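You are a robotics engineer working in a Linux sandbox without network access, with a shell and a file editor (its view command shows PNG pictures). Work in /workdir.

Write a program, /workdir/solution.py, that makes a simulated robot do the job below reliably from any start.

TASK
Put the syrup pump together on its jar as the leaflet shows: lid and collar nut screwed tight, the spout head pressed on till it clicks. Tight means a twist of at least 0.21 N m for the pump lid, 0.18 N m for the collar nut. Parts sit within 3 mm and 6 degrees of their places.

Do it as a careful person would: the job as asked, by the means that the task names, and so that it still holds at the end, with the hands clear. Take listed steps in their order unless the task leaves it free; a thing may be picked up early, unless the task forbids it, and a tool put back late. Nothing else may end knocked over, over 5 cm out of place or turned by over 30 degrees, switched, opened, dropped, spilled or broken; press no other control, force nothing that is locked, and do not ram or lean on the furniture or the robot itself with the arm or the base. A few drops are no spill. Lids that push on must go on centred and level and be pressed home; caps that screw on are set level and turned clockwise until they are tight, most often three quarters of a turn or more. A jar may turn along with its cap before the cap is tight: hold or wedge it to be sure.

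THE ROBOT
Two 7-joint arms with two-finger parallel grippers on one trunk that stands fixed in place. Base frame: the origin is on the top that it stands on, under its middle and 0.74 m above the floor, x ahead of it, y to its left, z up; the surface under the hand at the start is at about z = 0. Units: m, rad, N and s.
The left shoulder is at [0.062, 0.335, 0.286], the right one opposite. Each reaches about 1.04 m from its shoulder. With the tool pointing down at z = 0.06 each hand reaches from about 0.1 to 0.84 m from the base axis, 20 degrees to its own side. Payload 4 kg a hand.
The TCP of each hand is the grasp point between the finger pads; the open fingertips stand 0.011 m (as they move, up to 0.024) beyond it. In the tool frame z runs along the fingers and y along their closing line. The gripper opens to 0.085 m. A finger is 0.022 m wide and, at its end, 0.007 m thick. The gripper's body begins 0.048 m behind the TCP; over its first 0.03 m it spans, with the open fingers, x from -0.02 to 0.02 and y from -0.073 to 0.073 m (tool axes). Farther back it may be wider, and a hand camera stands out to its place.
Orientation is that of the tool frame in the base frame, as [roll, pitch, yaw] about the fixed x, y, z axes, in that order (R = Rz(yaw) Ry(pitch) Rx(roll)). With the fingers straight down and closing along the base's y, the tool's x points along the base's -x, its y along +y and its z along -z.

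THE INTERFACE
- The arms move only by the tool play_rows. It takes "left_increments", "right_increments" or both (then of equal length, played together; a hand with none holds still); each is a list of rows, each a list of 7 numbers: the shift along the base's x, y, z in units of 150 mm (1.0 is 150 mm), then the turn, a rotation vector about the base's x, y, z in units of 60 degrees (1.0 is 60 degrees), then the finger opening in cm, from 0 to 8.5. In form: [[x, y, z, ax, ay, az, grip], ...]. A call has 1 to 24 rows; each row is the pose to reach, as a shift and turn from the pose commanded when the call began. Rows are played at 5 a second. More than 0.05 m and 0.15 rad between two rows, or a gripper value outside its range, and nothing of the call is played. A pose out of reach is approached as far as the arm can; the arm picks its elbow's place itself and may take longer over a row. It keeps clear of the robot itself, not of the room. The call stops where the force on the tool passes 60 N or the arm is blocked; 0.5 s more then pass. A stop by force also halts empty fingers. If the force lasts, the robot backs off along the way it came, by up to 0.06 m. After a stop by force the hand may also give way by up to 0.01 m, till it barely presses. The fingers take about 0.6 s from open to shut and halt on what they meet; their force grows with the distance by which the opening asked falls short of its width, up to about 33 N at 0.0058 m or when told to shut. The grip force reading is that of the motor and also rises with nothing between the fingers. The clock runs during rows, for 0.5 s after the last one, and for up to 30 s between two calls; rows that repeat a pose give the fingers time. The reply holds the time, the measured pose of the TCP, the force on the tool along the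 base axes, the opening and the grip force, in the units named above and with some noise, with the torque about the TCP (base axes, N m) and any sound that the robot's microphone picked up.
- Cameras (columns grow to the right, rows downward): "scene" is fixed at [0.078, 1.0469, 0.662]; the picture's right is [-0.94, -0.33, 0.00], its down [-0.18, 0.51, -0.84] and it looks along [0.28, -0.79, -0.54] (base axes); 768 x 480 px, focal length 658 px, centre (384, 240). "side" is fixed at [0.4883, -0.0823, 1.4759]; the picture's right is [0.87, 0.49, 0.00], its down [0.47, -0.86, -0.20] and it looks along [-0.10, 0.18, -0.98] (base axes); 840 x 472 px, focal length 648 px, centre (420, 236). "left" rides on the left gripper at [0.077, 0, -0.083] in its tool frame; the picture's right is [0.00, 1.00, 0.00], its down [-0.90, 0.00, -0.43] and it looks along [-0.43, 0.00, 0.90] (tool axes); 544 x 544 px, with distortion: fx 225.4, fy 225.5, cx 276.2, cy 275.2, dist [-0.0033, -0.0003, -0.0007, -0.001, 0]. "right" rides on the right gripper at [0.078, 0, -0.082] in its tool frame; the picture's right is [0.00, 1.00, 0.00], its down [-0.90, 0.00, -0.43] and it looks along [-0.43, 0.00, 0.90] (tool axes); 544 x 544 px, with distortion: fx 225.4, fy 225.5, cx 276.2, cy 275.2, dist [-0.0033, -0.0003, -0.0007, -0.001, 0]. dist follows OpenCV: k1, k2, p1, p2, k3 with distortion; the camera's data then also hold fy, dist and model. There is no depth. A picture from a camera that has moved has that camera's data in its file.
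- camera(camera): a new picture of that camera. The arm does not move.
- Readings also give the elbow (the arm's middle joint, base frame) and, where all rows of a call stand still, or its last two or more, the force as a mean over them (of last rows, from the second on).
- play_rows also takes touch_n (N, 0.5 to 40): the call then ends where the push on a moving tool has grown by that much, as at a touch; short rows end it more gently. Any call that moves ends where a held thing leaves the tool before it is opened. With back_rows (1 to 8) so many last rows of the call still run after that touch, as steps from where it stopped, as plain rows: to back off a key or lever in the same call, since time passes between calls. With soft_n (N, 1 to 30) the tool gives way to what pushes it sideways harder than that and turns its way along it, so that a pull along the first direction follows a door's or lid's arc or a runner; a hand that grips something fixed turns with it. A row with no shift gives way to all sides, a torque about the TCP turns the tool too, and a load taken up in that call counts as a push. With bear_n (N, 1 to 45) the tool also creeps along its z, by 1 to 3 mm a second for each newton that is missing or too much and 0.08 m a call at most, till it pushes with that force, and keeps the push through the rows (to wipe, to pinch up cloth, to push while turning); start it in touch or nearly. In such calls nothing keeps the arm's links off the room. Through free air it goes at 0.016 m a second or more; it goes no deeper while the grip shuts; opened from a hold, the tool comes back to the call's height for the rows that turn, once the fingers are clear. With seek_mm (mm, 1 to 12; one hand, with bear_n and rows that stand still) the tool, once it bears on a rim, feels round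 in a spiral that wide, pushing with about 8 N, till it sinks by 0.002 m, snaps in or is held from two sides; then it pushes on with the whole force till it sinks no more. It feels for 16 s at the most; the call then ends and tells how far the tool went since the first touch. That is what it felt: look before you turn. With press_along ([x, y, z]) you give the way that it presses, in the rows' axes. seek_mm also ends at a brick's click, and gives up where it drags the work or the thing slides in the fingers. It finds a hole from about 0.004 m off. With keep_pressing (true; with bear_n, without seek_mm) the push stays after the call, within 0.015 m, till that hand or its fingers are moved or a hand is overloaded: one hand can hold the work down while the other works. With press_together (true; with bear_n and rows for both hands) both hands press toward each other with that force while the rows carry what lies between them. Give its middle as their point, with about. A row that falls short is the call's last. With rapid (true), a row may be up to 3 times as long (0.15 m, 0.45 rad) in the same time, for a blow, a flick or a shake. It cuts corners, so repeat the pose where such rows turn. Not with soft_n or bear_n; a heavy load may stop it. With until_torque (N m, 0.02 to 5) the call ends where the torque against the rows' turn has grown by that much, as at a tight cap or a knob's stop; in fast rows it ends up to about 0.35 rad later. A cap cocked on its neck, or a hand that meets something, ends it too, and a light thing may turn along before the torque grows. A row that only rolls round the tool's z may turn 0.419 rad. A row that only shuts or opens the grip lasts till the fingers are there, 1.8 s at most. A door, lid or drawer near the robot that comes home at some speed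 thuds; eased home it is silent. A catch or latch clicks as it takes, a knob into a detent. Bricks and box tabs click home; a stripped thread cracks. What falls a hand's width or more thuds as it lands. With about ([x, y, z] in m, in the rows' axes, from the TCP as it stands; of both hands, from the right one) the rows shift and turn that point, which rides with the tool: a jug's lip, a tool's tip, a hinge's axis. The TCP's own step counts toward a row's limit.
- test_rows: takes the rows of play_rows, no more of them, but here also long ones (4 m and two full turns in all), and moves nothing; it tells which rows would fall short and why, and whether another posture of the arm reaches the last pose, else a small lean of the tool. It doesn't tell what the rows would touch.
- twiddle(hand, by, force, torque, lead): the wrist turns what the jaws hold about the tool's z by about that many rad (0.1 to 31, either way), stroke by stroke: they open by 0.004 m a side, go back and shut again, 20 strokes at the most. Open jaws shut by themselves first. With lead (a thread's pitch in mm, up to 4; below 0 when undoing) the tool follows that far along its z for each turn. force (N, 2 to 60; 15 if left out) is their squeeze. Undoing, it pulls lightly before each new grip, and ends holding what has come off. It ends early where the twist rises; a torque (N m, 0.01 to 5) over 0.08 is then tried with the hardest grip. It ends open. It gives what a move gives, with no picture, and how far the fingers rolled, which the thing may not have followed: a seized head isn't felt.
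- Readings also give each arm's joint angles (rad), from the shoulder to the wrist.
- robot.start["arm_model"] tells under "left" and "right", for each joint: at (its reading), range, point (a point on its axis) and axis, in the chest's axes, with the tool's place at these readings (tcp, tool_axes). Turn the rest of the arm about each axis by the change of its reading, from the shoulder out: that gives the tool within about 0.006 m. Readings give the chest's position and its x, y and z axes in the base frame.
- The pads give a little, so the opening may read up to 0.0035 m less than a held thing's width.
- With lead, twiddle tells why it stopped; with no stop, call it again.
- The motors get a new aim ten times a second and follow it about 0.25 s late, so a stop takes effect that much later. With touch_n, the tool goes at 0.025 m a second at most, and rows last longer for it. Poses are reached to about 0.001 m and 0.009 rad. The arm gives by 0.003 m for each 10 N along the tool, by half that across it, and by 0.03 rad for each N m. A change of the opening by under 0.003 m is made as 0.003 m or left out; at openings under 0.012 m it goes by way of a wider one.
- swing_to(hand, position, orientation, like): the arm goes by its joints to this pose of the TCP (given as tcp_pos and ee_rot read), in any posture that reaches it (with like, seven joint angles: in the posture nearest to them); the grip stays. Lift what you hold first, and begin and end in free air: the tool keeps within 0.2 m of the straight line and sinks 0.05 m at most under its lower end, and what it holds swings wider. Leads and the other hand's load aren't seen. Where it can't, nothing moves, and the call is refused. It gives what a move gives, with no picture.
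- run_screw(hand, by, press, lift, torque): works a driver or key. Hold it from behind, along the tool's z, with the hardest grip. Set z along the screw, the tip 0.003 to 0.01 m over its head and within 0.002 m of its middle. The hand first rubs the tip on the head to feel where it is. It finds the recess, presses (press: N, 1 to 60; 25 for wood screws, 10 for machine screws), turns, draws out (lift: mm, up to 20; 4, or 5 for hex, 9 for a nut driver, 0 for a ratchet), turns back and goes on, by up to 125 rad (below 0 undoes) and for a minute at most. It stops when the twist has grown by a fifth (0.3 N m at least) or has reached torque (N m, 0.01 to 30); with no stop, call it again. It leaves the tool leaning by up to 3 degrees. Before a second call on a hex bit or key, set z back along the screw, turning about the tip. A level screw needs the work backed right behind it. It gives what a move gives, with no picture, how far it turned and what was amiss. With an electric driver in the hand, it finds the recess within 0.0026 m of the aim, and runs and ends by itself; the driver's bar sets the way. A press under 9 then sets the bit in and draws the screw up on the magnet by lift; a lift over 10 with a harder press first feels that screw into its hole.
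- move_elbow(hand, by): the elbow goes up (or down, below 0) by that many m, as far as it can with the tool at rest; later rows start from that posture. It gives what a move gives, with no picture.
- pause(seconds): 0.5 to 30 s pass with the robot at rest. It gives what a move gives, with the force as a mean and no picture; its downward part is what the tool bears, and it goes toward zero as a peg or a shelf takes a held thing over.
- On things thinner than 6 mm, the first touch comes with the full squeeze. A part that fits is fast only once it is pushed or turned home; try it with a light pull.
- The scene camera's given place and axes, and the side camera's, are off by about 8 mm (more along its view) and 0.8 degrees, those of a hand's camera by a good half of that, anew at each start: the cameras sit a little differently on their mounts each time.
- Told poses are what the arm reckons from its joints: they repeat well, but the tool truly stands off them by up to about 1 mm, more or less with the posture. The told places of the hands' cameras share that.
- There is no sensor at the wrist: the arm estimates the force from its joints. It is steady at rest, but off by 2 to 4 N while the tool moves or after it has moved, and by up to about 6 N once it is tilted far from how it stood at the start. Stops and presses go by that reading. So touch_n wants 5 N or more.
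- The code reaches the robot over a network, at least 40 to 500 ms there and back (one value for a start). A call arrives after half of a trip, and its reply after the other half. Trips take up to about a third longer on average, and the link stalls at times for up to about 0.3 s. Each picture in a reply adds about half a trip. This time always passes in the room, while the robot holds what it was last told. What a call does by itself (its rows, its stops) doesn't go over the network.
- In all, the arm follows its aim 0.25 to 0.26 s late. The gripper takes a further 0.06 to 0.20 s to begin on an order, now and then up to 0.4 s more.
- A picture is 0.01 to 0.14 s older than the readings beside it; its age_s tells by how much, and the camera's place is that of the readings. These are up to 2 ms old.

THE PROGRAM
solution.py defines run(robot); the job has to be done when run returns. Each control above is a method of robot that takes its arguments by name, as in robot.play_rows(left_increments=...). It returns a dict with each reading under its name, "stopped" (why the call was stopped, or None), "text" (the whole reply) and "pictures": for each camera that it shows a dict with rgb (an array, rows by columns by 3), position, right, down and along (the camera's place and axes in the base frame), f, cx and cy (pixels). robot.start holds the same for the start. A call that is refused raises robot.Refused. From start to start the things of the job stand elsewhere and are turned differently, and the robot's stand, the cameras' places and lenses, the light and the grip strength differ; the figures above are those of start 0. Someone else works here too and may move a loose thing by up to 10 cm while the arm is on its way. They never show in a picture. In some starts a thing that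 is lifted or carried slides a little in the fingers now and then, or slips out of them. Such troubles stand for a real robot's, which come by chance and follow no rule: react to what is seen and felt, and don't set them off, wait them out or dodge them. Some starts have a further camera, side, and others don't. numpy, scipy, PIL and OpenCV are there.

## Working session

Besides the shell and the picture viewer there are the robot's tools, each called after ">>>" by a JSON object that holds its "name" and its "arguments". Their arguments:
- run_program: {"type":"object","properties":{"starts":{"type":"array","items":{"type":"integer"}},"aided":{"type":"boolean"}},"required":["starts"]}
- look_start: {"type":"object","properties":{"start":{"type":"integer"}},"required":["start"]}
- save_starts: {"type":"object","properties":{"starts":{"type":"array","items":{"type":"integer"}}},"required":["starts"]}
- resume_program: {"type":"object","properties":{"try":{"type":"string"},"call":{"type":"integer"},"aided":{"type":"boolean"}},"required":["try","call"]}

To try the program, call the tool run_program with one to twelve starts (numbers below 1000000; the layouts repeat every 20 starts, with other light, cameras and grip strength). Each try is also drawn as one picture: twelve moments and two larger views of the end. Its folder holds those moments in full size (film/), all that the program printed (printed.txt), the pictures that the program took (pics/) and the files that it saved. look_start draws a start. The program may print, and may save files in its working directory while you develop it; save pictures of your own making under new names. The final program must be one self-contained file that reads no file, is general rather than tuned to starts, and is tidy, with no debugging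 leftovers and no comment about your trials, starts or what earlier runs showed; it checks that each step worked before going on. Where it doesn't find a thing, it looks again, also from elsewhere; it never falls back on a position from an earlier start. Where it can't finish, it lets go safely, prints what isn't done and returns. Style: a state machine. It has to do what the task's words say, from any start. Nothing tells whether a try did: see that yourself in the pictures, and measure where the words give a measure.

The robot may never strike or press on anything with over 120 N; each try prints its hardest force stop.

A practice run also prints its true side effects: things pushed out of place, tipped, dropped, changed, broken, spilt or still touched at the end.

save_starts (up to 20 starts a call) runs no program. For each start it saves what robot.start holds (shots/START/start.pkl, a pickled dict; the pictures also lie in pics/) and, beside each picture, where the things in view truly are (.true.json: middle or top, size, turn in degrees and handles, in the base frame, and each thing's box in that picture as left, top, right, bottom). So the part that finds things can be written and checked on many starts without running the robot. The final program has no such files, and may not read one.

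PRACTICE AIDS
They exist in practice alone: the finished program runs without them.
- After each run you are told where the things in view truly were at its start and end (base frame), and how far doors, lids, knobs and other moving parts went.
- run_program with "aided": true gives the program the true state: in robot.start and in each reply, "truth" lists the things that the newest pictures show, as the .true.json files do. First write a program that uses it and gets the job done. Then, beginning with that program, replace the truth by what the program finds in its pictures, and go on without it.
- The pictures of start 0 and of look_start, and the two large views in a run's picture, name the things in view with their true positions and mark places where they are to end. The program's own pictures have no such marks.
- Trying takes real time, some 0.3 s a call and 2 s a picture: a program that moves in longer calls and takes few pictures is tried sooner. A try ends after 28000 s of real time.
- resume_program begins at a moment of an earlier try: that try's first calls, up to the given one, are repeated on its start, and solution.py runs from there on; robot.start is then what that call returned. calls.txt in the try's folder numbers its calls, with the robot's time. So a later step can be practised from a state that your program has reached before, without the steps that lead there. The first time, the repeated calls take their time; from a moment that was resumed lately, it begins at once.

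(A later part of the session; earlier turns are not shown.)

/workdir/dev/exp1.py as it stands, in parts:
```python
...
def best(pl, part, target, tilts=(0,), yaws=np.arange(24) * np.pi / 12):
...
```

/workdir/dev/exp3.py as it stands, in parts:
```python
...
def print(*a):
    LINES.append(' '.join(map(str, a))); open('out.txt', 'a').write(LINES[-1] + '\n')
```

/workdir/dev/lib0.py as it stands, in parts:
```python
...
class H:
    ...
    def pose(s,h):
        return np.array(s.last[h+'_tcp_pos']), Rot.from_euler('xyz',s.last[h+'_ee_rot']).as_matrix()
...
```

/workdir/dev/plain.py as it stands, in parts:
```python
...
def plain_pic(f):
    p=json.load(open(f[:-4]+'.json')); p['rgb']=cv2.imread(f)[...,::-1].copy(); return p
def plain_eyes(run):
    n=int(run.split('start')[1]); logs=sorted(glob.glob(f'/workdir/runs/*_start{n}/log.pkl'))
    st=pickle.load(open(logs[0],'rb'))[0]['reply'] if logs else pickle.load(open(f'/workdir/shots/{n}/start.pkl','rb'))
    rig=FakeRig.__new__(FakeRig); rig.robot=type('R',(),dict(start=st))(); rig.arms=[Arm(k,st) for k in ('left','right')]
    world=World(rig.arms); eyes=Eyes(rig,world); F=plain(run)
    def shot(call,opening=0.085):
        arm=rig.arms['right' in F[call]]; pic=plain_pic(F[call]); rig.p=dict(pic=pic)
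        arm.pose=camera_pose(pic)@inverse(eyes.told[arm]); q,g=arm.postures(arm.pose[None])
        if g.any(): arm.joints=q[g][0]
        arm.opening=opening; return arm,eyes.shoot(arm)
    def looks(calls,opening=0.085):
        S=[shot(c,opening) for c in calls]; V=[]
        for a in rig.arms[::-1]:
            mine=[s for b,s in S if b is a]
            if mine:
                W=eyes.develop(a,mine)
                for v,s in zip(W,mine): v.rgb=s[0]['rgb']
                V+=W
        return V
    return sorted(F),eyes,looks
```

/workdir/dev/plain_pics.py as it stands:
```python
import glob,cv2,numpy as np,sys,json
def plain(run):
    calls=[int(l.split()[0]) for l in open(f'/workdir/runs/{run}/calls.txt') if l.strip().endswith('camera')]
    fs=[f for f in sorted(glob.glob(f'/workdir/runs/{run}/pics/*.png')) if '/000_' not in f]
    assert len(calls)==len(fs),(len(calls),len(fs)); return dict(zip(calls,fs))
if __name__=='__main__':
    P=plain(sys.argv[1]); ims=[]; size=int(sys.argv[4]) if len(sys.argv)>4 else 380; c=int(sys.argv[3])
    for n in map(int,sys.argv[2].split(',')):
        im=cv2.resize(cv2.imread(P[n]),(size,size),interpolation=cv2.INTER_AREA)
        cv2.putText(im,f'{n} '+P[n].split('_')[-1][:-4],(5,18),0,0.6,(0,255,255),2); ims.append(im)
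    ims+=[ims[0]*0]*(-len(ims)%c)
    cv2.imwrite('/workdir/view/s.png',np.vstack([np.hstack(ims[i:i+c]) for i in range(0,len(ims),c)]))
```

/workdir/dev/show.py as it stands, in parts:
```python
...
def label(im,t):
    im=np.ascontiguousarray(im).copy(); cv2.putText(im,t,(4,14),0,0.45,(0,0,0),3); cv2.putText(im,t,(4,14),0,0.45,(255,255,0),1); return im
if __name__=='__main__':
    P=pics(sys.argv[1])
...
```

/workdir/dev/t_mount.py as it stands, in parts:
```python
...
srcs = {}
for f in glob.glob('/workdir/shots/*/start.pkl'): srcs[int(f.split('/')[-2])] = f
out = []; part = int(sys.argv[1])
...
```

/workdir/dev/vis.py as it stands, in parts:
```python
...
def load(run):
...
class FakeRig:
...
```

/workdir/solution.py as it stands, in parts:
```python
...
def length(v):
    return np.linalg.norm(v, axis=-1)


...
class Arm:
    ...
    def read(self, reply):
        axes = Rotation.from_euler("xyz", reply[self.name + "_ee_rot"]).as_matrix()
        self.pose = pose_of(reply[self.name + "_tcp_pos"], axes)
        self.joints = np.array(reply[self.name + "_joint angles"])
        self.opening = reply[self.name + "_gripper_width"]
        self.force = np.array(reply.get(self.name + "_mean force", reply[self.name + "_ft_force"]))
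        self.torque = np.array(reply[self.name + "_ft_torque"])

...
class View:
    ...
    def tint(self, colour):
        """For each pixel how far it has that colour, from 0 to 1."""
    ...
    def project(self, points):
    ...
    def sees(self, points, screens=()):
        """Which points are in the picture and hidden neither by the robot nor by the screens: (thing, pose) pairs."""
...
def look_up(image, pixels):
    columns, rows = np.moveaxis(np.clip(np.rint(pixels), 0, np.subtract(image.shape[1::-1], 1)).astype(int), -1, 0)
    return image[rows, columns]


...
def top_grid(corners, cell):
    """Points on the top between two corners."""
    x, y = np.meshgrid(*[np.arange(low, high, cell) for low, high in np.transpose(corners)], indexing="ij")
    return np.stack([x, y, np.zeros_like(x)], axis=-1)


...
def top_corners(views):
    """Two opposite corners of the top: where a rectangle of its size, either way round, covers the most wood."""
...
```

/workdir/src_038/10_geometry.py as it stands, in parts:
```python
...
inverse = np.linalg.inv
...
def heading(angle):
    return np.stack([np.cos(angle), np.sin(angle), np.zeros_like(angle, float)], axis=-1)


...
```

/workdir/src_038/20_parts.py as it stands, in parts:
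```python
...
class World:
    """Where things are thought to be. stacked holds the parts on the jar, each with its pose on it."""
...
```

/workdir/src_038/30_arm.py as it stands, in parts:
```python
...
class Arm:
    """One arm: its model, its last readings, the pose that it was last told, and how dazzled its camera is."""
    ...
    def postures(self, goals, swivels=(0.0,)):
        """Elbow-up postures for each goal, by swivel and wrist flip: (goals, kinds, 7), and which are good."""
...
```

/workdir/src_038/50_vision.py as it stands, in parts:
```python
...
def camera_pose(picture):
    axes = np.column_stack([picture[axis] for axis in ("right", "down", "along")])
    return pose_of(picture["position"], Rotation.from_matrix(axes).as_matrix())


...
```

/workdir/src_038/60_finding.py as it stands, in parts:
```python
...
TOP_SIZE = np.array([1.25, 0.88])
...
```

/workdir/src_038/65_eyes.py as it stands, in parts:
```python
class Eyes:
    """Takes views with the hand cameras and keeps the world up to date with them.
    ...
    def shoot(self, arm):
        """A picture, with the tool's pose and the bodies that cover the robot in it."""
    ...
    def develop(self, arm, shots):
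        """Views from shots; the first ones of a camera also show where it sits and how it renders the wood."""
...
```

```bash
cd /workdir && sed -n 1045,1380p solution.py
```

```text
    [(9.99, 14.89, -49.3), (10.13, 8.21, -49.37)], [(9.98, 6.66, -49.63), (10.05, 0.97, -51.19)],
    [(12.64, 73.04, -44.02), (12.74, 71.23, -57.38)], [(-12.07, 61.77, -44.81), (-12.01, 59.25, -63.78)],
    [(6.89, 66.18, -33.71), (6.99, 61.11, -31.96)]])


def gripper_hulls(opening):
    """Convex bodies, in the tool frame, that cover the gripper as its own camera sees it."""
    half, tip = 500 * opening, 1000 * tip_depth(opening)
    pad = [(11, y, z) for y in (half, half + 7) for z in (tip - 3, tip - 38)] + [(7, half, tip), (7, half + 7, tip)]
    finger = [(7, y, z) for y in (half + 3, half + 14) for z in (tip - 6, tip - 50)]
    links = [(17, half + 1, tip - 43), (17, half + 9, tip - 39), (13, half + 27, tip - 45), (13, half + 32, tip - 50),
             (13, 72, -90), (17, 6.5, -77), (-17, 6.5, -77)]
    palm = [(10, 0, -49), (10, 17, -49), (18, 22, -60), (30, 30, -85), (30, 0, -85)]
    return [np.vstack([body, np.multiply(body, (-1, 1, 1))]) * (1, side, 1) / 1000
            for body in (pad, finger, links, palm) for side in (1, -1)]


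def camera_pose(picture):
    axes = np.column_stack([picture[axis] for axis in ("right", "down", "along")])
    return pose_of(picture["position"], Rotation.from_matrix(axes).as_matrix())


class View:
    """A picture with its camera's pose and lens. free tells for each pixel how far off the robot gets in the way."""

    def __init__(self, picture, pose):
        self.pose, self.eye = pose, pose[:3, 3]
        self.focal = np.array([picture["f"], picture.get("fy", picture["f"])])
        self.centre = np.array([picture["cx"], picture["cy"]])
        self.distortion = picture.get("dist", [0] * 5)
        self.tones = cv2.GaussianBlur(np.asarray(picture["rgb"], np.float32), (0, 0), 0.6)
        self.free = np.pad(np.full(np.subtract(self.tones.shape[:2], 6), np.inf, np.float32), 3)
        self.wood, self.maps = np.zeros(3), {}

    def shades(self):
        """For each pixel how blue against red, how green and how light it is."""
        return np.log(self.tones + 8) @ np.array([(-1, -0.5, 1 / 3), (0, 1, 1 / 3), (1, -0.5, 1 / 3)], np.float32)

    def tint(self, colour):
        """For each pixel how far it has that colour, from 0 to 1."""
        if colour not in self.maps:
            low, high = np.transpose(COLOURS[colour])
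            shades = self.shades() - self.wood
            within = np.clip(np.minimum(shades - low, high - shades) / (0.18, 0.1, 0.35), 0, 1)
            self.maps[colour] = within.prod(axis=2).astype(np.float32)
        return self.maps[colour]

    def grain(self, blur):
        """For each pixel the way that edges run there, as a vector of twice their angle; faint ones keep it short."""
        if blur not in self.maps:
            across, down = (cv2.Scharr(self.tones, cv2.CV_32F, *order, scale=1 / 32) for order in ((1, 0), (0, 1)))
            tensor = np.stack([across ** 2 - down ** 2, 2 * across * down, across ** 2 + down ** 2], axis=2).sum(axis=3)
            tensor = cv2.GaussianBlur(tensor, (0, 0), blur)
            self.maps[blur] = (tensor[..., :2] / (tensor[..., 2:] + 80 / blur)).astype(np.float16)
        return self.maps[blur]

    def block(self, free, hulls):
        """Shorten the free distances where the convex bodies show; what is behind the camera is cut off them."""
        layer = np.full_like(free, np.inf)
        for distance, hull in sorted(((length(hull - self.eye).min(), hull) for hull in hulls), key=score_of)[::-1]:
            depth = (hull - self.eye) @ self.pose[:3, 2] - NEAR
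            front = depth > 0
            if front.any():
                share = depth[front, None] / (depth[front, None] - depth[~front])
                cuts = hull[front, None] + share[..., None] * (hull[~front] - hull[front, None])
                pixels = self.project(np.vstack([hull[front], cuts.reshape(-1, 3)]))
                corners = cv2.convexHull(np.clip(pixels, -3e4, 3e4).round().astype(np.int32))
                cv2.fillConvexPoly(layer, corners, float(distance))
                cv2.polylines(layer, [corners], True, float(distance), 2)
        return np.minimum(free, layer, out=free)

    def project(self, points):
        local = (points - self.eye) @ self.pose[:3, :3]
        x, y = np.moveaxis(local[..., :2] / np.maximum(local[..., 2:], 0.003), -1, 0)
        k1, k2, p1, p2, k3 = self.distortion
        r2 = x * x + y * y
        near = r2 < 5
        swell = 1 + near * (r2 * (k1 + r2 * (k2 + r2 * k3)) + 2 * p1 * y + 2 * p2 * x)
        return np.stack([x * swell + near * p2 * r2, y * swell + near * p1 * r2], axis=-1) * self.focal + self.centre

    def edges(self, shapes, pose, screens=()):
        """The shapes' edge points in sight: in the room, in the picture, and their normals in the picture."""
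        eye = transform(inverse(pose), self.eye)
        spacing = SAMPLE_PIXELS * length(eye - shapes[0].skin.mean(axis=0)) / self.focal[0]
        points, tangents = joined([shape.edges(eye, spacing) for shape in shapes])
        for shape in shapes:
            seen = ~shape.hides(points, eye)
            points, tangents = points[seen], tangents[seen]
        points, tangents = transform(pose, points), tangents @ pose[:3, :3].T
        pixels = self.project(points)
        along = unit(self.project(points + 1e-4 * tangents) - pixels)
        seen = self.sees(points, screens)
        return points[seen], pixels[seen], along[seen, ::-1] * (1, -1)

    def sees(self, points, screens=()):
        """Which points are in the picture and hidden neither by the robot nor by the screens: (thing, pose) pairs."""
        rays, distances = unit(points - self.eye), length(points - self.eye)
        seen = (look_up(self.free, self.project(points)) > distances) & (rays @ self.pose[:3, 2] * distances > NEAR)
        for thing, pose in screens:
            passing = length(np.cross(rays, transform(pose, thing.centre) - self.eye))
            near = np.flatnonzero(seen & (passing < thing.reach))
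            for shape in thing.shapes if len(near) else ():
                seen[near] &= ~shape.hides(transform(inverse(pose), points[near]), transform(inverse(pose), self.eye))
        return seen

    def nearest_edges(self, pixels, normals, reach):
        """How far along each normal the picture has its likeliest edge, and how much that edge counts."""
        offsets = np.arange(-2 * reach - 2, 2 * reach + 3) / 2
        across = np.array([-1, 0, 1])[:, None, None] * normals[:, ::-1] * (1, -1)
        spots = ((pixels + across)[:, :, None] + offsets[:, None] * normals[:, None]).astype(np.float32)
        strips = cv2.remap(self.tones, spots.reshape(-1, len(offsets), 2), None, cv2.INTER_CUBIC)
        strips = strips.reshape(3, len(pixels), -1, 3)
        profile = strips.mean(axis=0)
        slope = length(profile[:, 2:] - profile[:, :-2])
        askew = length(strips[2] - strips[0])[:, 2:-2] / 2
        before, here, after = slope[:, :-2], slope[:, 1:-1], slope[:, 2:]
        worth = (here >= before) * (here > after) * here ** 2 / (here ** 2 + (2 * askew) ** 2 + 10 ** 2)
        best = np.arange(len(pixels)), np.argmax(worth * np.sqrt(here) * np.exp(-(offsets[2:-2] / reach) ** 2), axis=1)
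        peak = (after - before)[best] / np.maximum(2 * here - before - after, 1e-6)[best] / 4
        return offsets[2:-2][best[1]] + np.clip(peak, -0.25, 0.25), worth[best]

    def sensitivity(self, points, normals):
        """Pixels that edge points move along their normals for each metre along the base axes."""
        moves = self.project(points + 1e-5 * np.eye(3)[:, None]) - self.project(points)
        return np.sum(moves * normals, axis=2).T / 1e-5


def look_up(image, pixels):
    columns, rows = np.moveaxis(np.clip(np.rint(pixels), 0, np.subtract(image.shape[1::-1], 1)).astype(int), -1, 0)
    return image[rows, columns]


def freedom(shifts=(), turns=()):
    """The ways in which a fit may change a pose, each as long as it is likely: rows of shift and rotation vector."""
    return np.array([[*item, 0, 0, 0] for item in shifts] + [[0, 0, 0, *item] for item in turns])


def fit(shapes, pose, views, ways, pivot=None, screens=(), reaches=(4, 3, 2, 2)):
    """Move the shapes till their edges lie on the pictures'; gives the pose and the share of edges that match."""
    pivot = transform(pose, shapes[0].skin.mean(axis=0)) if pivot is None else pivot
    amounts, now, match = np.zeros(len(ways)), pose, 0.0
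    for reach in reaches:
        pieces = []
        for view in views:
            points, pixels, normals = view.edges(shapes, now, screens)
            if len(points):
                pull = view.sensitivity(points, normals)
                slopes = np.hstack([pull, np.cross(points - pivot, pull)]) @ ways.T
                pieces.append((slopes, *view.nearest_edges(pixels, normals, reach)))
        if not pieces:
            return pose, 0.0
        slopes, offsets, worth = joined(pieces)
        step = np.zeros(len(ways))
        for tolerance in reach * np.array([0.6, 0.4, 0.3, 0.25, 0.25]):
            weights = worth / (1 + ((offsets - slopes @ step) / tolerance) ** 2) ** 2
            weighed = slopes.T * weights
            step = np.linalg.solve(weighed @ slopes + np.eye(len(ways)), weighed @ offsets - amounts)
        amounts += step
        offset, rotation = np.split(amounts @ ways, 2)
        now = pose_of(pivot + offset) @ turn(*rotation) @ pose_of(-pivot) @ pose
        match = np.sum(worth * np.exp(-((offsets - slopes @ step) / 0.8) ** 2)) / (len(worth) + 10)
    return now, match


def find_mount(pictures, told):
    """Where the camera truly sits on the tool, from pictures of the open gripper; it is most off along its view."""
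    views = [View(picture, told) for picture in pictures]
    shapes = [Lines(np.vstack([GRIPPER_EDGES, GRIPPER_EDGES * (1, -1, 1)]))]
    ways, pivot = freedom(0.005 * np.eye(3), 0.008 * np.eye(3)), told[:3, 3]
    offsets = 0.006 * np.subtract(list(np.ndindex(5, 5, 9)), (2, 2, 4)) @ told[:3, :3].T
    guesses = [fit(shapes, pose_of(offset), views[:2], ways, pivot, reaches=(20, 14, 9, 5, 3)) for offset in offsets]
    pose = fit(shapes, max(guesses, key=lambda item: item[1])[0], views, ways, pivot, reaches=(3, 2, 2))[0]
    return inverse(pose) @ told


# ----------------------------------------------------------------------------
# Finding things: where their colour shows in all views, which pose explains the edges there
# ----------------------------------------------------------------------------

CELL = 0.003
TOP_SIZE = np.array([1.25, 0.88])
LEVEL = np.eye(3)[:2]
HUNCH, LIKELY, SURE = 0.4, 0.6, 0.88


def top_grid(corners, cell):
    """Points on the top between two corners."""
    x, y = np.meshgrid(*[np.arange(low, high, cell) for low, high in np.transpose(corners)], indexing="ij")
    return np.stack([x, y, np.zeros_like(x)], axis=-1)


def top_samples(views, image_of):
    """The pixels that show the middle of the top, taken from an image of each view."""
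    spots = top_grid([(0.03, -0.36), (0.63, 0.42)], 0.018).reshape(-1, 3)
    return np.vstack([look_up(image_of(view), view.project(spots[view.sees(spots)])) for view in views])


def wood_shade(views):
    """The usual shade of the top in these views."""
    samples = top_samples(views, View.shades)
    return np.median(samples[samples[:, 0] < np.percentile(samples[:, 0], 30) + 0.12], axis=0)


def glare_in(views):
    """The share of the top that is burnt out in these views, beyond what glints and white things make up."""
    return max(0.0, np.mean(np.median(top_samples(views, lambda view: view.tones), axis=1) > 245) - 0.1)


def top_corners(views):
    """Two opposite corners of the top: where a rectangle of its size, either way round, covers the most wood."""
    grid = top_grid([(-0.4, -1.1), (1.4, 1.1)], 0.005)
    spots = grid.reshape(-1, 3)
    seen = np.array([view.sees(spots) / length(spots - view.eye) ** 2 for view in views])
    wood = np.array([look_up(view.tint("wood"), view.project(spots)) for view in views])
    vote = (seen * (wood - 0.4)).sum(axis=0).reshape(grid.shape[:2])
    options = []
    for size in (TOP_SIZE, TOP_SIZE[::-1]):
        cover = ndimage.uniform_filter(vote, np.rint(size / 0.005).astype(int), mode="constant")
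        middle = grid[np.unravel_index(np.argmax(cover), cover.shape)][:2]
        options.append((cover.max(), np.array([middle - size / 2, middle + size / 2])))
    return max(options, key=score_of)[1]


def likeness(thing, pose, views, screens=(), step=0.0, count=0):
    """How well edges and colour bear the thing out (about 1 where it is), and its pose, at the best level shift."""
    offsets = (np.array(list(np.ndindex(2 * count + 1, 2 * count + 1))) - count) * step @ LEVEL
    centre, total, weight = transform(pose, thing.centre), np.zeros(len(offsets)), 200 if thing is LEAFLET else 10
    for view in views:
        points, pixels, normals = view.edges(thing.shapes, pose, screens)
        skin = transform(pose, thing.skin)
        skin = view.project(skin[view.sees(skin, screens)])
        if len(points) < 6:
            continue
        moves = (view.project(centre + offsets) - view.project(centre))[:, None]
        blur = 2.0 ** np.clip(np.rint(np.log2(0.4 * step * view.focal[0] / length(centre - view.eye) + 0.5)), -0.5, 3)
        twice = np.column_stack([normals[:, 0] ** 2 - normals[:, 1] ** 2, 2 * normals[:, 0] * normals[:, 1]])
        sparse = slice(None, None, 1 + len(points) // 150)
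        score = np.sum(look_up(view.grain(blur), pixels[sparse] + moves) * twice[sparse], axis=2).mean(axis=1)
        if len(skin):
            rim = cv2.convexHull(view.project(transform(pose, thing.body)).astype(np.float32))[:, 0]
            rim = np.vstack([rim + share * (np.roll(rim, 1, axis=0) - rim) for share in (0, 0.33, 0.67)])
            halo = rim + 0.1 * (rim - rim.mean(axis=0)) + 2 * unit(rim - rim.mean(axis=0))
            inside, outside = (look_up(view.tint(thing.colour), spots + moves).mean(axis=1) for spots in (skin, halo))
            score = (score + inside - 0.7 * outside) / 2
        total += len(points) * score
        weight += len(points)
    return total.max() / weight / thing.clarity, pose_of(offsets[np.argmax(total)]) @ pose


def likely_spots(thing, views, world):
    """The places, best first, where a patch of the thing's colour and size shows from all sides."""
    grid = top_grid(world.top + [[0.015], [-0.015]], CELL)
    if RACK in world.poses and thing not in (JAR, LEAFLET):
        grid[(np.abs(transform(inverse(world.poses[RACK]), grid))[..., :2] < (0.11, 0.035)).all(axis=2), 2] = 0.008
    covers = [(other, pose) for other, pose in world.others(thing) if other is not RACK]
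    if LID in world.stacked and thing is not JAR:
        grid[length(grid[..., :2] - world.poses[LID][:2, 3]) < LID.size, 2] = world.poses[LID][2, 3] + 0.0133
    level = grid + UP * {JAR.name: 0.11, LEAFLET.name: 0.06}.get(thing.name, min(thing.height / 2, 0.014))
    shown, seen = np.zeros(grid.shape[:2]), np.zeros(grid.shape[:2])
    for view in views:
        pixels = view.project(level).astype(np.float32)
        open_ = view.block(view.free.copy(), [transform(pose, hull) for other, pose in covers for hull in other.hulls])
        in_sight = np.isinf(np.where(grid[..., 2] > 0.05, look_up(view.free, pixels), look_up(open_, pixels)))
        weight = in_sight / length(level - view.eye) ** 2
        shown += weight * cv2.remap(view.tint(thing.colour), pixels, None, cv2.INTER_LINEAR)
        seen += weight
    share = shown / (seen + 2)
    near, wide = (ndimage.uniform_filter(share, 1 + 2 * int(factor * thing.size / CELL), mode="nearest")
                  for factor in (0.7, 2.2))
    merit = near - 0.8 * wide
    if LEAFLET in world.poses and thing is not LEAFLET:
        merit[(np.abs(transform(inverse(world.poses[LEAFLET]), grid))[..., :2] < (0.21, 0.096)).all(axis=2)] = 0
    while merit.max() > 0.04:
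        peak = np.unravel_index(np.argmax(merit), merit.shape)
        labels = ndimage.label((merit > 0.5 * merit[peak]) & (length(grid - grid[peak]) < 5 * thing.size))[0]
        patch = labels == labels[peak]
        yield np.r_[grid[patch].mean(axis=0)[:2], grid[peak][2]]
        merit[ndimage.distance_transform_edt(~patch) * CELL < 0.7 * thing.size] = 0


def nearest(views, point, screens=()):
    """The five views nearest to the point; those that show it come first."""
    return sorted(views, key=lambda view: length(view.eye - point) + (not view.sees(point[None], screens)[0]))[:5]


def settle(thing, pose, views, screens, sway):
    """Fit a thing that may be off by about sway: as it would rest and, unless it stands flat low down, free to lean.

    Gives the score, which is about 1 where the thing is, and the pose.
    """
    levelled, reach, finds = thing.levelled(pose), int(np.clip(sway / 0.004, 3, 10)), []
    floor = thing.lowest(pose) * (thing.lowest(pose) > 0.004)
    for loose in (False, True) if abs(pose[2, 2]) < 0.999 or floor > 0.05 else (False,):
        guess = pose if loose else shift(z=floor - thing.lowest(levelled)) @ levelled
        rise, lean = (0.003, 0.08) if loose else (0.0003, 0.0003)
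        ways = freedom([*sway * LEVEL, rise * UP], [*lean * LEVEL, 0.15 * UP])
        found, match = fit(thing.shapes, guess, views, ways, None, screens, (reach, reach, 3, 2, 2))
        doubt = loose * (0.04 + 18 * max(0, -thing.lowest(found)))
        finds.append((0.7 * (likeness(thing, found, views, screens)[0] + match) - doubt, found))
    return max(finds, key=score_of)


def examine(thing, spot, views, screens):
    """The scores and poses of the ways in which the thing may lie near a spot, where most of it is in sight."""
    views = nearest(views, spot + UP * min(thing.height / 2, 0.1), screens)
    step, trials = max(0.0015, thing.size / 5), []
    for rest in thing.rests + thing.leans:
        spread = np.sqrt(np.mean(length(transform(rest, thing.cloud - thing.centre)[:, :2]) ** 2))
        count = 1 if thing.round and abs(rest[2, 2]) > 0.999 else int(np.clip(np.pi * spread / step, 8, 40))
        attitudes = [turn(z=2 * np.pi * i / count) @ rest for i in range(count)]
        sweep = [likeness(thing, thing.resting(attitude, spot), views[:3], (), step, 6) for attitude in attitudes]
        trials += sorted(sweep, key=score_of, reverse=True)[:3]
    best = max(trials, key=score_of)[0]
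    finds = [settle(thing, pose @ turn(z=angle), views, screens, 3 * step)
             for score, pose in trials if score > 0.7 * best for angle in windings(thing)]
    return [(score, pose) for score, pose in finds
            if max(view.sees(transform(pose, thing.cloud), screens).mean() for view in views) > 0.45 * (thing in STEPS)]


def windings(thing):
    """The turns about its own axis in which to try a thing.

    Which way the spring's coils begin is not kept, and the spout head may have rolled a little in the fingers.
    """
    return {SPRING: np.arange(4) * np.pi / 2, SPOUT: (0, 0.07, -0.07, 0.14, -0.14)}.get(thing, (0,))


def refind(thing, pose, views, screens, span=0.008):
    """The score and pose of a thing that should be within about span of the given pose; a round one keeps its turn."""
    views = nearest(views, transform(pose, thing.centre))
    guesses = [likeness(thing, pose @ turn(z=angle), views, screens, span / 8, 8)[1] for angle in windings(thing)]
    score, found = max((settle(thing, guess, views, screens, span / 2) for guess in [pose, *guesses]), key=score_of)
    return score, found @ turn(z=yaw_of(inverse(found) @ pose) if thing.spins else 0)


def turned_as_seen(thing, pose, views, screens):
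```

```bash
cd /workdir && export OMP_NUM_THREADS=1 && grep -n "\.top\b\|from_edge\|TOP_SIZE" solution.py; grep -n "def place_wall" -A22 solution.py; grep -n "def from_edge" -A6 solution.py; cat > dev/t_top.py <<'E'
exec(open('/workdir/dev/vis.py').read()); exec(open('/workdir/dev/plain.py').read())
calls, eyes, looks = plain_eyes('053_start273'); W = eyes.world
V = looks([5, 8, 11, 14, 17, 20, 23, 26])
grid = top_grid([(-0.6, -1.1), (1.4, 1.1)], 0.005); spots = grid.reshape(-1, 3)
seen = np.array([view.sees(spots) / length(spots - view.eye) ** 2 for view in V])
wood = np.array([look_up(view.tint("wood"), view.project(spots)) for view in V])
rgb = np.array([look_up(view.tones, view.project(spots)) for view in V])
mean=((seen[...,None]*rgb).sum(0)/(seen.sum(0)[:,None]+1e-6)).reshape(*grid.shape[:2],3)
vote = (seen * (wood - 0.4)).sum(axis=0).reshape(grid.shape[:2])
share=((seen*wood).sum(0)/(seen.sum(0)+1e-6)).reshape(grid.shape[:2])
c=top_corners(V); ims=[]
for im in (mean, np.dstack([128-20*vote,128+20*vote,128+0*vote]), np.dstack([255*share]*3)):
    im=np.clip(im,0,255).astype(np.uint8).copy(); p=((c-(-0.6,-1.1))/0.005).astype(int)
    cv2.rectangle(im,tuple(p[0,::-1].tolist()),tuple(p[1,::-1].tolist()),(255,0,255),1); ims.append(im[::-1,::-1])
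cv2.imwrite('/workdir/view/s.png',np.hstack(ims)[...,::-1])
E
python3 dev/t_top.py; ls runs | wc -l; ls runs/*/log.pkl | wc -l; ls shots | wc -l
```

```text
459:        self.top = None
492:        across = np.eye(3)[np.argmin(self.top[1] - self.top[0])]
493:        normal = across * np.sign((self.poses[LEAFLET][:2, 3] - self.top.mean(axis=0)) @ across[:2])
494:        self.walls = [(normal, (self.top @ normal[:2]).max() - 0.01)]
496:    def from_edge(self, point):
498:        return min(*(point[:2] - self.top[0]), *(self.top[1] - point[:2]))
502:        if self.from_edge(transform(pose, thing.cloud).mean(axis=0)) < 0:
1225:TOP_SIZE = np.array([1.25, 0.88])
1261:    for size in (TOP_SIZE, TOP_SIZE[::-1]):
1296:    grid = top_grid(world.top + [[0.015], [-0.015]], CELL)
1560:            score -= 0.1 * (self.world.from_edge(cloud.mean(axis=0)) < 0.03)
1590:        if world.top is None:
1591:            world.top = top_corners(views)
1730:        spots = top_grid([(0.22, -0.28), (min(0.6, self.world.top[1, 0] - 0.15), 0.3)], 0.02).reshape(-1, 3)
1849:        views, first = {}, self.world.top is None
1884:        grid, yaws = top_grid(self.world.top + inset, 0.27).reshape(-1, 3), SPINS[::3]
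490:    def place_wall(self):
491-        """The room's wall runs along that long edge of the top which the leaflet stands nearer to."""
492-        across = np.eye(3)[np.argmin(self.top[1] - self.top[0])]
493-        normal = across * np.sign((self.poses[LEAFLET][:2, 3] - self.top.mean(axis=0)) @ across[:2])
494-        self.walls = [(normal, (self.top @ normal[:2]).max() - 0.01)]
495-
496-    def from_edge(self, point):
497-        """How far a point is inside the edge of the top."""
498-        return min(*(point[:2] - self.top[0]), *(self.top[1] - point[:2]))
499-
500-    def has_room_for(self, thing, pose):
501-        """Whether the thing can be there: on the top, and for a part not inside anything else."""
502-        if self.from_edge(transform(pose, thing.cloud).mean(axis=0)) < 0:
503-            return False
504-        inside = [solid.distance(transform(inverse(place) @ pose, thing.cloud)) < -0.003
505-                  for other, place in self.others(thing) for solid in other.solids]
506-        return thing not in STEPS or np.mean(np.any(inside, axis=0)) < 0.08
507-
508-    def distance(self, points, skip=(), top=True):
509-        """How far each point is from the nearest thing, up to FAR."""
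510-        flat = points.reshape(-1, 3)
511-        room = np.min([*[post.distance(flat) for post in self.posts],
512-                       *[limit - flat @ normal for normal, limit in self.walls]], axis=0)
496:    def from_edge(self, point):
497-        """How far a point is inside the edge of the top."""
498-        return min(*(point[:2] - self.top[0]), *(self.top[1] - point[:2]))
499-
500-    def has_room_for(self, thing, pose):
501-        """Whether the thing can be there: on the top, and for a part not inside anything else."""
502-        if self.from_edge(transform(pose, thing.cloud).mean(axis=0)) < 0:
302
65
110
```

View /workdir/view/s.png

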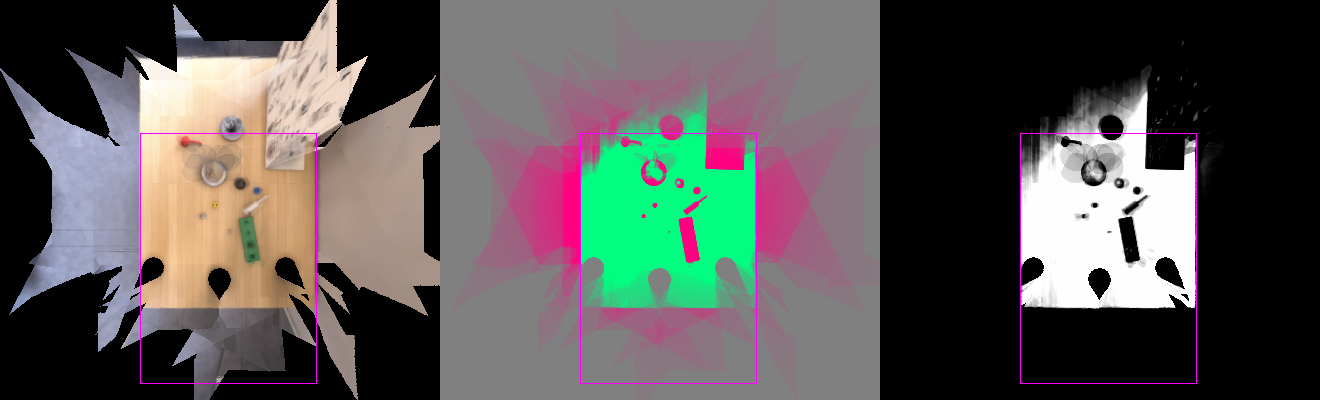

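```bash
cd /workdir && export OMP_NUM_THREADS=1 && cat > dev/top_data.py <<'E'
exec(open('/workdir/dev/vis.py').read()); exec(open('/workdir/dev/plain.py').read())
import multiprocessing as mp
by={}
for d in sorted(glob.glob('/workdir/runs/*_start*')):
    r=os.path.basename(d)
    if int(r[:3])>=20 and os.path.exists(d+'/calls.txt'): by.setdefault(int(r.split('start')[1]),r)
SH={int(os.path.basename(d)):d for d in glob.glob('/workdir/shots/*')}
grid = top_grid([(-0.4, -1.1), (1.4, 1.1)], 0.005); spots = grid.reshape(-1, 3)
def one(item):
    n,run=item
    try:
        st=pickle.load(open(SH.get(n,SH[min(k for k in SH if k%20==n%20)])+'/start.pkl','rb'))
        rig=FakeRig.__new__(FakeRig); rig.robot=type('R',(),dict(start=st))(); rig.arms=[Arm(k,st) for k in ('left','right')]
        world=World(rig.arms); eyes=Eyes(rig,world); eyes.mounts=dict(eyes.told)
        F=[f for f in sorted(glob.glob(f'/workdir/runs/{run}/pics/*.png')) if '/000_' not in f and ('left' in f or 'right' in f)][:8]
        V=[]
        for arm in rig.arms[::-1]:
            S=[]
            for f in F:
                if arm.name not in os.path.basename(f): continue
                pic=plain_pic(f); rig.p=dict(pic=pic); arm.pose=camera_pose(pic)@inverse(eyes.told[arm])
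                if abs(arm.pose[2,3]-0.36)>0.02: continue
                q,g=arm.postures(arm.pose[None])
                if g.any(): arm.joints=q[g][0]
                S.append(eyes.shoot(arm))
            V+=eyes.develop(arm,S)
        if len(V)<7: return n,None
        seen = np.array([view.sees(spots) / length(spots - view.eye) ** 2 for view in V])
        wood = np.array([look_up(view.tint("wood"), view.project(spots)) for view in V])
        rgb = np.array([look_up(view.tones, view.project(spots)) for view in V])
        mean=((seen[...,None]*rgb).sum(0)/(seen.sum(0)[:,None]+1e-6)).reshape(*grid.shape[:2],3).astype(np.uint8)
        return n,dict(run=run,seen=seen.sum(0).reshape(grid.shape[:2]).astype(np.float32),wood=(seen*wood).sum(0).reshape(grid.shape[:2]).astype(np.float32),mean=mean)
    except Exception as e:
        print(run,repr(e)[:80]); return n,None
if __name__=='__main__':
    print(len(by))
    with mp.Pool(2) as p: D={n:d for n,d in p.map(one,sorted(by.items()),4) if d}
    pickle.dump(D,open('/workdir/dev/top.pkl','wb')); print(len(D))
E
time timeout 560 python3 dev/top_data.py
```

```text
173
020_start130 ValueError('need at least one array to concatenate')
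020_start131 ValueError('need at least one array to concatenate')
025_start132 ValueError('need at least one array to concatenate')
025_start133 ValueError('need at least one array to concatenate')
025_start134 ValueError('need at least one array to concatenate')
025_start135 ValueError('need at least one array to concatenate')
025_start136 ValueError('need at least one array to concatenate')
025_start137 ValueError('need at least one array to concatenate')
025_start138 ValueError('need at least one array to concatenate')
025_start139 ValueError('need at least one array to concatenate')
020_start143 ValueError('need at least one array to concatenate')
025_start144 ValueError('need at least one array to concatenate')
025_start145 ValueError('need at least one array to concatenate')
025_start146 ValueError('need at least one array to concatenate')
025_start147 ValueError('need at least one array to concatenate')
158
real	1m12.320s
user	2m5.494s
sys	0m5.951s
```

```bash
cd /workdir && export OMP_NUM_THREADS=1 && cat > dev/t_top2.py <<'E'
exec(open('/workdir/dev/vis.py').read())
D=pickle.load(open('/workdir/dev/top.pkl','rb'))
grid = top_grid([(-0.4, -1.1), (1.4, 1.1)], 0.005)
def old(d):
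    vote=d['wood']-0.4*d['seen']; options=[]
    for size in (TOP_SIZE, TOP_SIZE[::-1]):
        cover = ndimage.uniform_filter(vote, np.rint(size / 0.005).astype(int), mode="constant")
        middle = grid[np.unravel_index(np.argmax(cover), cover.shape)][:2]
        options.append((cover.max(), np.array([middle - size / 2, middle + size / 2])))
    return max(options, key=score_of)[1]
if __name__=='__main__':
    ims=[]
    for l in range(20):
        ns=[n for n in D if n%20==l]; C=np.array([old(D[n]).ravel() for n in ns]); m=np.median(C,0)
        print(l,np.round(m,3),' '.join(f'{n}:{1000*abs(c-m).max():.0f}' for n,c in zip(ns,C)))
        im=np.median([D[n]['mean'] for n in ns],0).astype(np.uint8).copy(); p=((m.reshape(2,2)-(-0.4,-1.1))/0.005).astype(int)
        cv2.rectangle(im,tuple(p[0,::-1].tolist()),tuple(p[1,::-1].tolist()),(255,0,255),1); ims.append(label(cv2.resize(im[::-1,::-1],None,fx=.8,fy=.8,interpolation=cv2.INTER_AREA),str(l)))
    cv2.imwrite('/workdir/view/s.png',np.vstack([np.hstack(ims[i:i+5]) for i in range(0,20,5)])[...,::-1])
E
python3 dev/t_top2.py
```

```text
0 [-0.1  -0.44  0.78  0.81] 160:5 180:5 200:5 220:5 240:5 260:0 300:5
1 [-0.14 -0.47  1.11  0.41] 161:15 181:0 201:0 221:10 241:5 261:10 301:0
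2 [-0.14 -0.48  1.11  0.4 ] 162:5 182:0 202:5 222:5 242:5 262:5 302:0 322:5 362:5
3 [-0.14 -0.48  1.11  0.4 ] 3:0 163:5 183:5 203:5 223:0 243:5 263:5 323:0
4 [-0.15 -0.59  0.73  0.66] 164:0 184:5 204:5 224:5 244:190 264:0 324:5 344:5
5 [-0.15 -0.44  0.73  0.81] 165:2 185:2 205:2 225:5 245:2 265:5 305:7 325:5
6 [-0.1  -0.59  0.78  0.66] 166:10 186:0 206:0 226:10 246:0 266:0 326:0 366:5
7 [-0.1  -0.49  0.78  0.76] 167:5 187:5 207:5 227:5 247:0 267:0 327:5
8 [-0.1  -0.65  0.78  0.6 ] 148:5 168:0 188:5 208:0 228:5 248:5 268:0 328:5
9 [-0.1  -0.54  0.78  0.71] 149:5 169:3 189:5 209:3 229:5 249:5 269:3 329:5
10 [-0.15 -0.49  0.73  0.76] 150:5 170:0 190:5 210:0 230:10 250:5 270:5 310:5 330:0
11 [-0.1  -0.55  0.79  0.7 ] 151:5 171:0 191:5 211:5 231:0 251:5 271:0 331:5 351:5
12 [-0.14 -0.47  1.11  0.41] 152:0 172:5 192:0 212:5 232:0 252:5 272:0 312:5 332:5
13 [-0.14 -0.48  1.11  0.4 ] 153:5 173:0 193:5 213:0 233:0 253:10 273:380 333:0 373:5
14 [-0.1  -0.49  0.78  0.76] 154:0 174:0 194:0 214:5 234:0 254:0 274:5
15 [-0.2  -0.49  0.68  0.76] 155:2 175:2 195:2 215:5 235:2 255:2 275:7 315:7
16 [-0.1  -0.59  0.78  0.66] 156:5 176:5 196:5 216:0 236:5 256:0 276:0
17 [-0.1  -0.45  0.79  0.81] 157:0 177:10 197:5 217:5 237:0 257:5 277:0
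18 [-0.1  -0.49  0.78  0.76] 158:5 178:0 198:0 218:5 238:0 258:5 278:0 378:0
19 [-0.14 -0.59  0.73  0.66] 159:5 179:0 199:0 219:5 239:5 259:5 279:0
```

View /workdir/view/s.png

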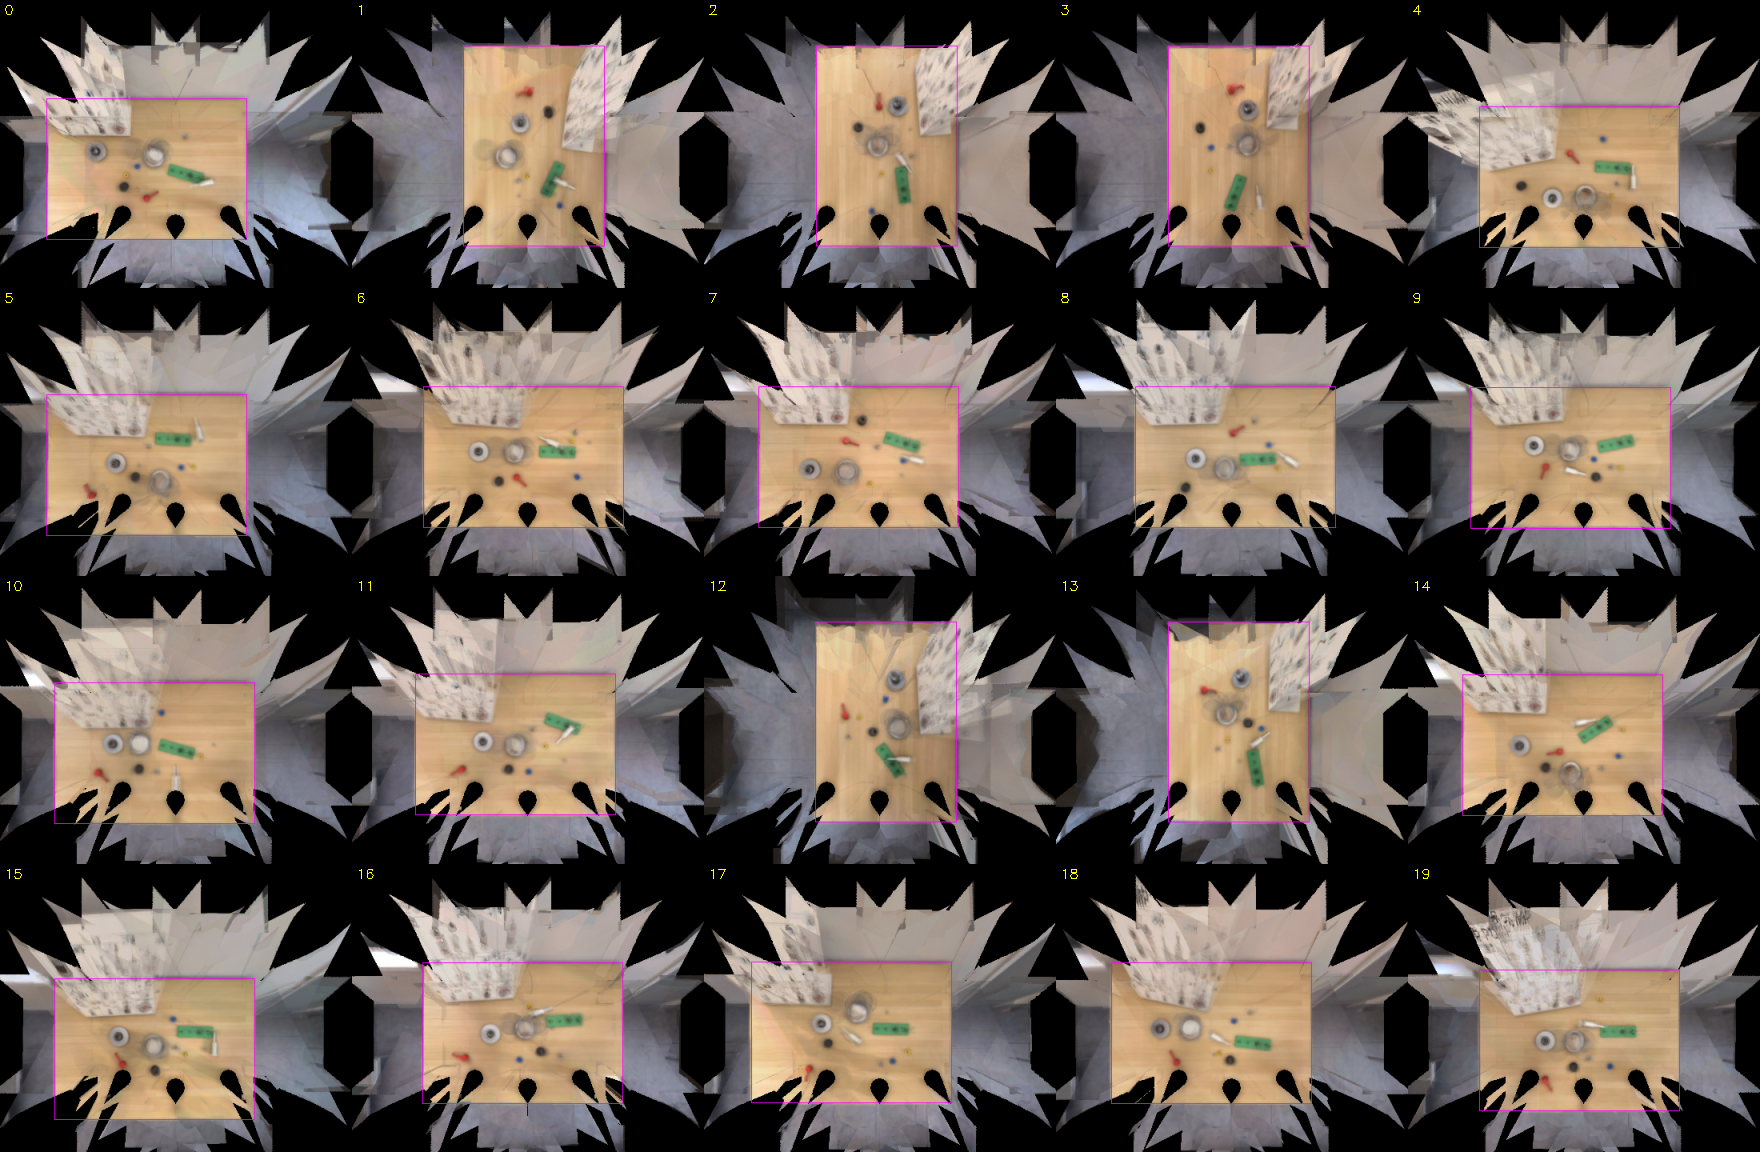

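```bash
cd /workdir && export OMP_NUM_THREADS=1 && cat > dev/t_top3.py <<'E'
__name__='x'; exec(open('/workdir/dev/t_top2.py').read())
T={l:np.median([old(D[n]).ravel() for n in D if n%20==l],0).reshape(2,2) for l in range(20)}
def judge(name,f,mod=lambda d:d):
    errs=[];rat=[]
    for n,d in D.items():
        vote=f(mod(d)); t=T[n%20]; best=[];far=[]
        for size in (TOP_SIZE, TOP_SIZE[::-1]):
            cover = ndimage.uniform_filter(vote, np.rint(size / 0.005).astype(int), mode="constant")
            err=np.maximum(abs(grid[...,:2]-size/2-t[0]).max(2),abs(grid[...,:2]+size/2-t[1]).max(2))
            best.append((cover.max(),err.ravel()[cover.argmax()])); far.append(cover[err>0.06].max())
        errs.append(max(best)[1]*1000); rat.append(max(far)/max(best)[0])
    errs=np.array(errs); rat=np.array(rat); N=np.array(list(D))
    print(name,'bad',[(int(n),int(e)) for n,e in zip(N,errs) if e>25][:8],(errs>25).sum(),'err mean %.1f max ok %.0f'%(errs[errs<=25].mean(),errs[errs<=25].max()),'rival med %.2f'%np.median(rat),[(int(N[i]),round(float(rat[i]),2)) for i in np.argsort(-rat)[:4]],flush=True)
def hp(k,p,mix=0):
    def f(d):
        w=d['seen']**p*(d['seen']>0); s=d['wood']/(d['seen']+1e-6)
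        local=ndimage.uniform_filter(w*s,k)/(ndimage.uniform_filter(w,k)+1e-6)
        return w*(s-(1-mix)*local-mix*0.3)
    return f
def washed(d):
    """the same with more of the top washed out, at a random end"""
    r=np.random.default_rng(int(d['run'].split('start')[1])); u=heading(r.uniform(-2,2)); s=(grid-(0.33,0,0))@u
    return dict(seen=d['seen'],wood=d['wood']*np.clip((0.3-s)/0.2,0,1))
for mod in (lambda d:d, washed):
    judge('old',lambda d:d['wood']-0.4*d['seen'],mod)
    judge('0.15',lambda d:d['wood']-0.15*d['seen'],mod)
    for k,p,mix in ((11,1,0),(11,0.5,0),(11,0,0),(21,1,0),(21,0.5,0),(11,0.5,0.05),(21,0.5,0.1)): judge(f'{k} {p} {mix}',hp(k,p,mix),mod)
E
time python3 dev/t_top3.py
```

```text
old bad [(244, 189), (273, 380)] 2 err mean 3.4 max ok 15 rival med 0.97 [(244, 1.0), (273, 1.0), (324, 1.0), (248, 0.99)]
0.15 bad [(244, 114)] 1 err mean 4.6 max ok 15 rival med 0.99 [(244, 1.0), (273, 1.0), (212, 1.0), (333, 1.0)]
11 1 0 bad [(148, 230), (166, 445), (187, 235), (227, 230), (228, 235), (244, 474), (247, 240), (273, 555)] 9 err mean 5.1 max ok 15 rival med 0.83 [(148, 1.0), (166, 1.0), (187, 1.0), (273, 1.0)]
11 0.5 0 bad [] 0 err mean 4.9 max ok 15 rival med 0.70 [(300, 0.94), (244, 0.92), (247, 0.92), (305, 0.9)]
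11 0 0 bad [] 0 err mean 5.2 max ok 15 rival med 0.63 [(305, 0.87), (275, 0.85), (322, 0.84), (244, 0.82)]
21 1 0 bad [(166, 445), (244, 474), (273, 555)] 3 err mean 5.0 max ok 15 rival med 0.83 [(166, 1.0), (273, 1.0), (244, 1.0), (148, 1.0)]
21 0.5 0 bad [] 0 err mean 4.8 max ok 13 rival med 0.66 [(273, 0.88), (244, 0.87), (322, 0.86), (161, 0.86)]
11 0.5 0.05 bad [] 0 err mean 4.7 max ok 13 rival med 0.87 [(322, 0.96), (333, 0.95), (161, 0.95), (244, 0.95)]
21 0.5 0.1 bad [] 0 err mean 4.7 max ok 13 rival med 0.86 [(322, 0.96), (333, 0.95), (161, 0.95), (244, 0.95)]/workdir/dev/t_top3.py:13: RuntimeWarning: Mean of empty slice.
  print(name,'bad',[(int(n),int(e)) for n,e in zip(N,errs) if e>25][:8],(errs>25).sum(),'err mean %.1f max ok %.0f'%(errs[errs<=25].mean(),errs[errs<=25].max()),'rival med %.2f'%np.median(rat),[(int(N[i]),round(float(rat[i]),2)) for i in np.argsort(-rat)[:4]],flush=True)
numpy/_core/_methods.py:144: RuntimeWarning: invalid value encountered in scalar divide
  ret = ret.dtype.type(ret / rcount)
Traceback (most recent call last):
  File "/workdir/dev/t_top3.py", line 25, in <module>
    judge('old',lambda d:d['wood']-0.4*d['seen'],mod)
    ~~~~~^^^^^^^^^^^^^^^^^^^^^^^^^^^^^^^^^^^^^^^^^^^^
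  File "/workdir/dev/t_top3.py", line 13, in judge
    print(name,'bad',[(int(n),int(e)) for n,e in zip(N,errs) if e>25][:8],(errs>25).sum(),'err mean %.1f max ok %.0f'%(errs[errs<=25].mean(),errs[errs<=25].max()),'rival med %.2f'%np.median(rat),[(int(N[i]),round(float(rat[i]),2)) for i in np.argsort(-rat)[:4]],flush=True)
                                                                                                                                             ~~~~~~~~~~~~~~~~~~^^
ValueError: zero-size array to reduction operation maximum which has no identity

real	1m21.386s
user	1m15.174s
sys	0m4.694s
```

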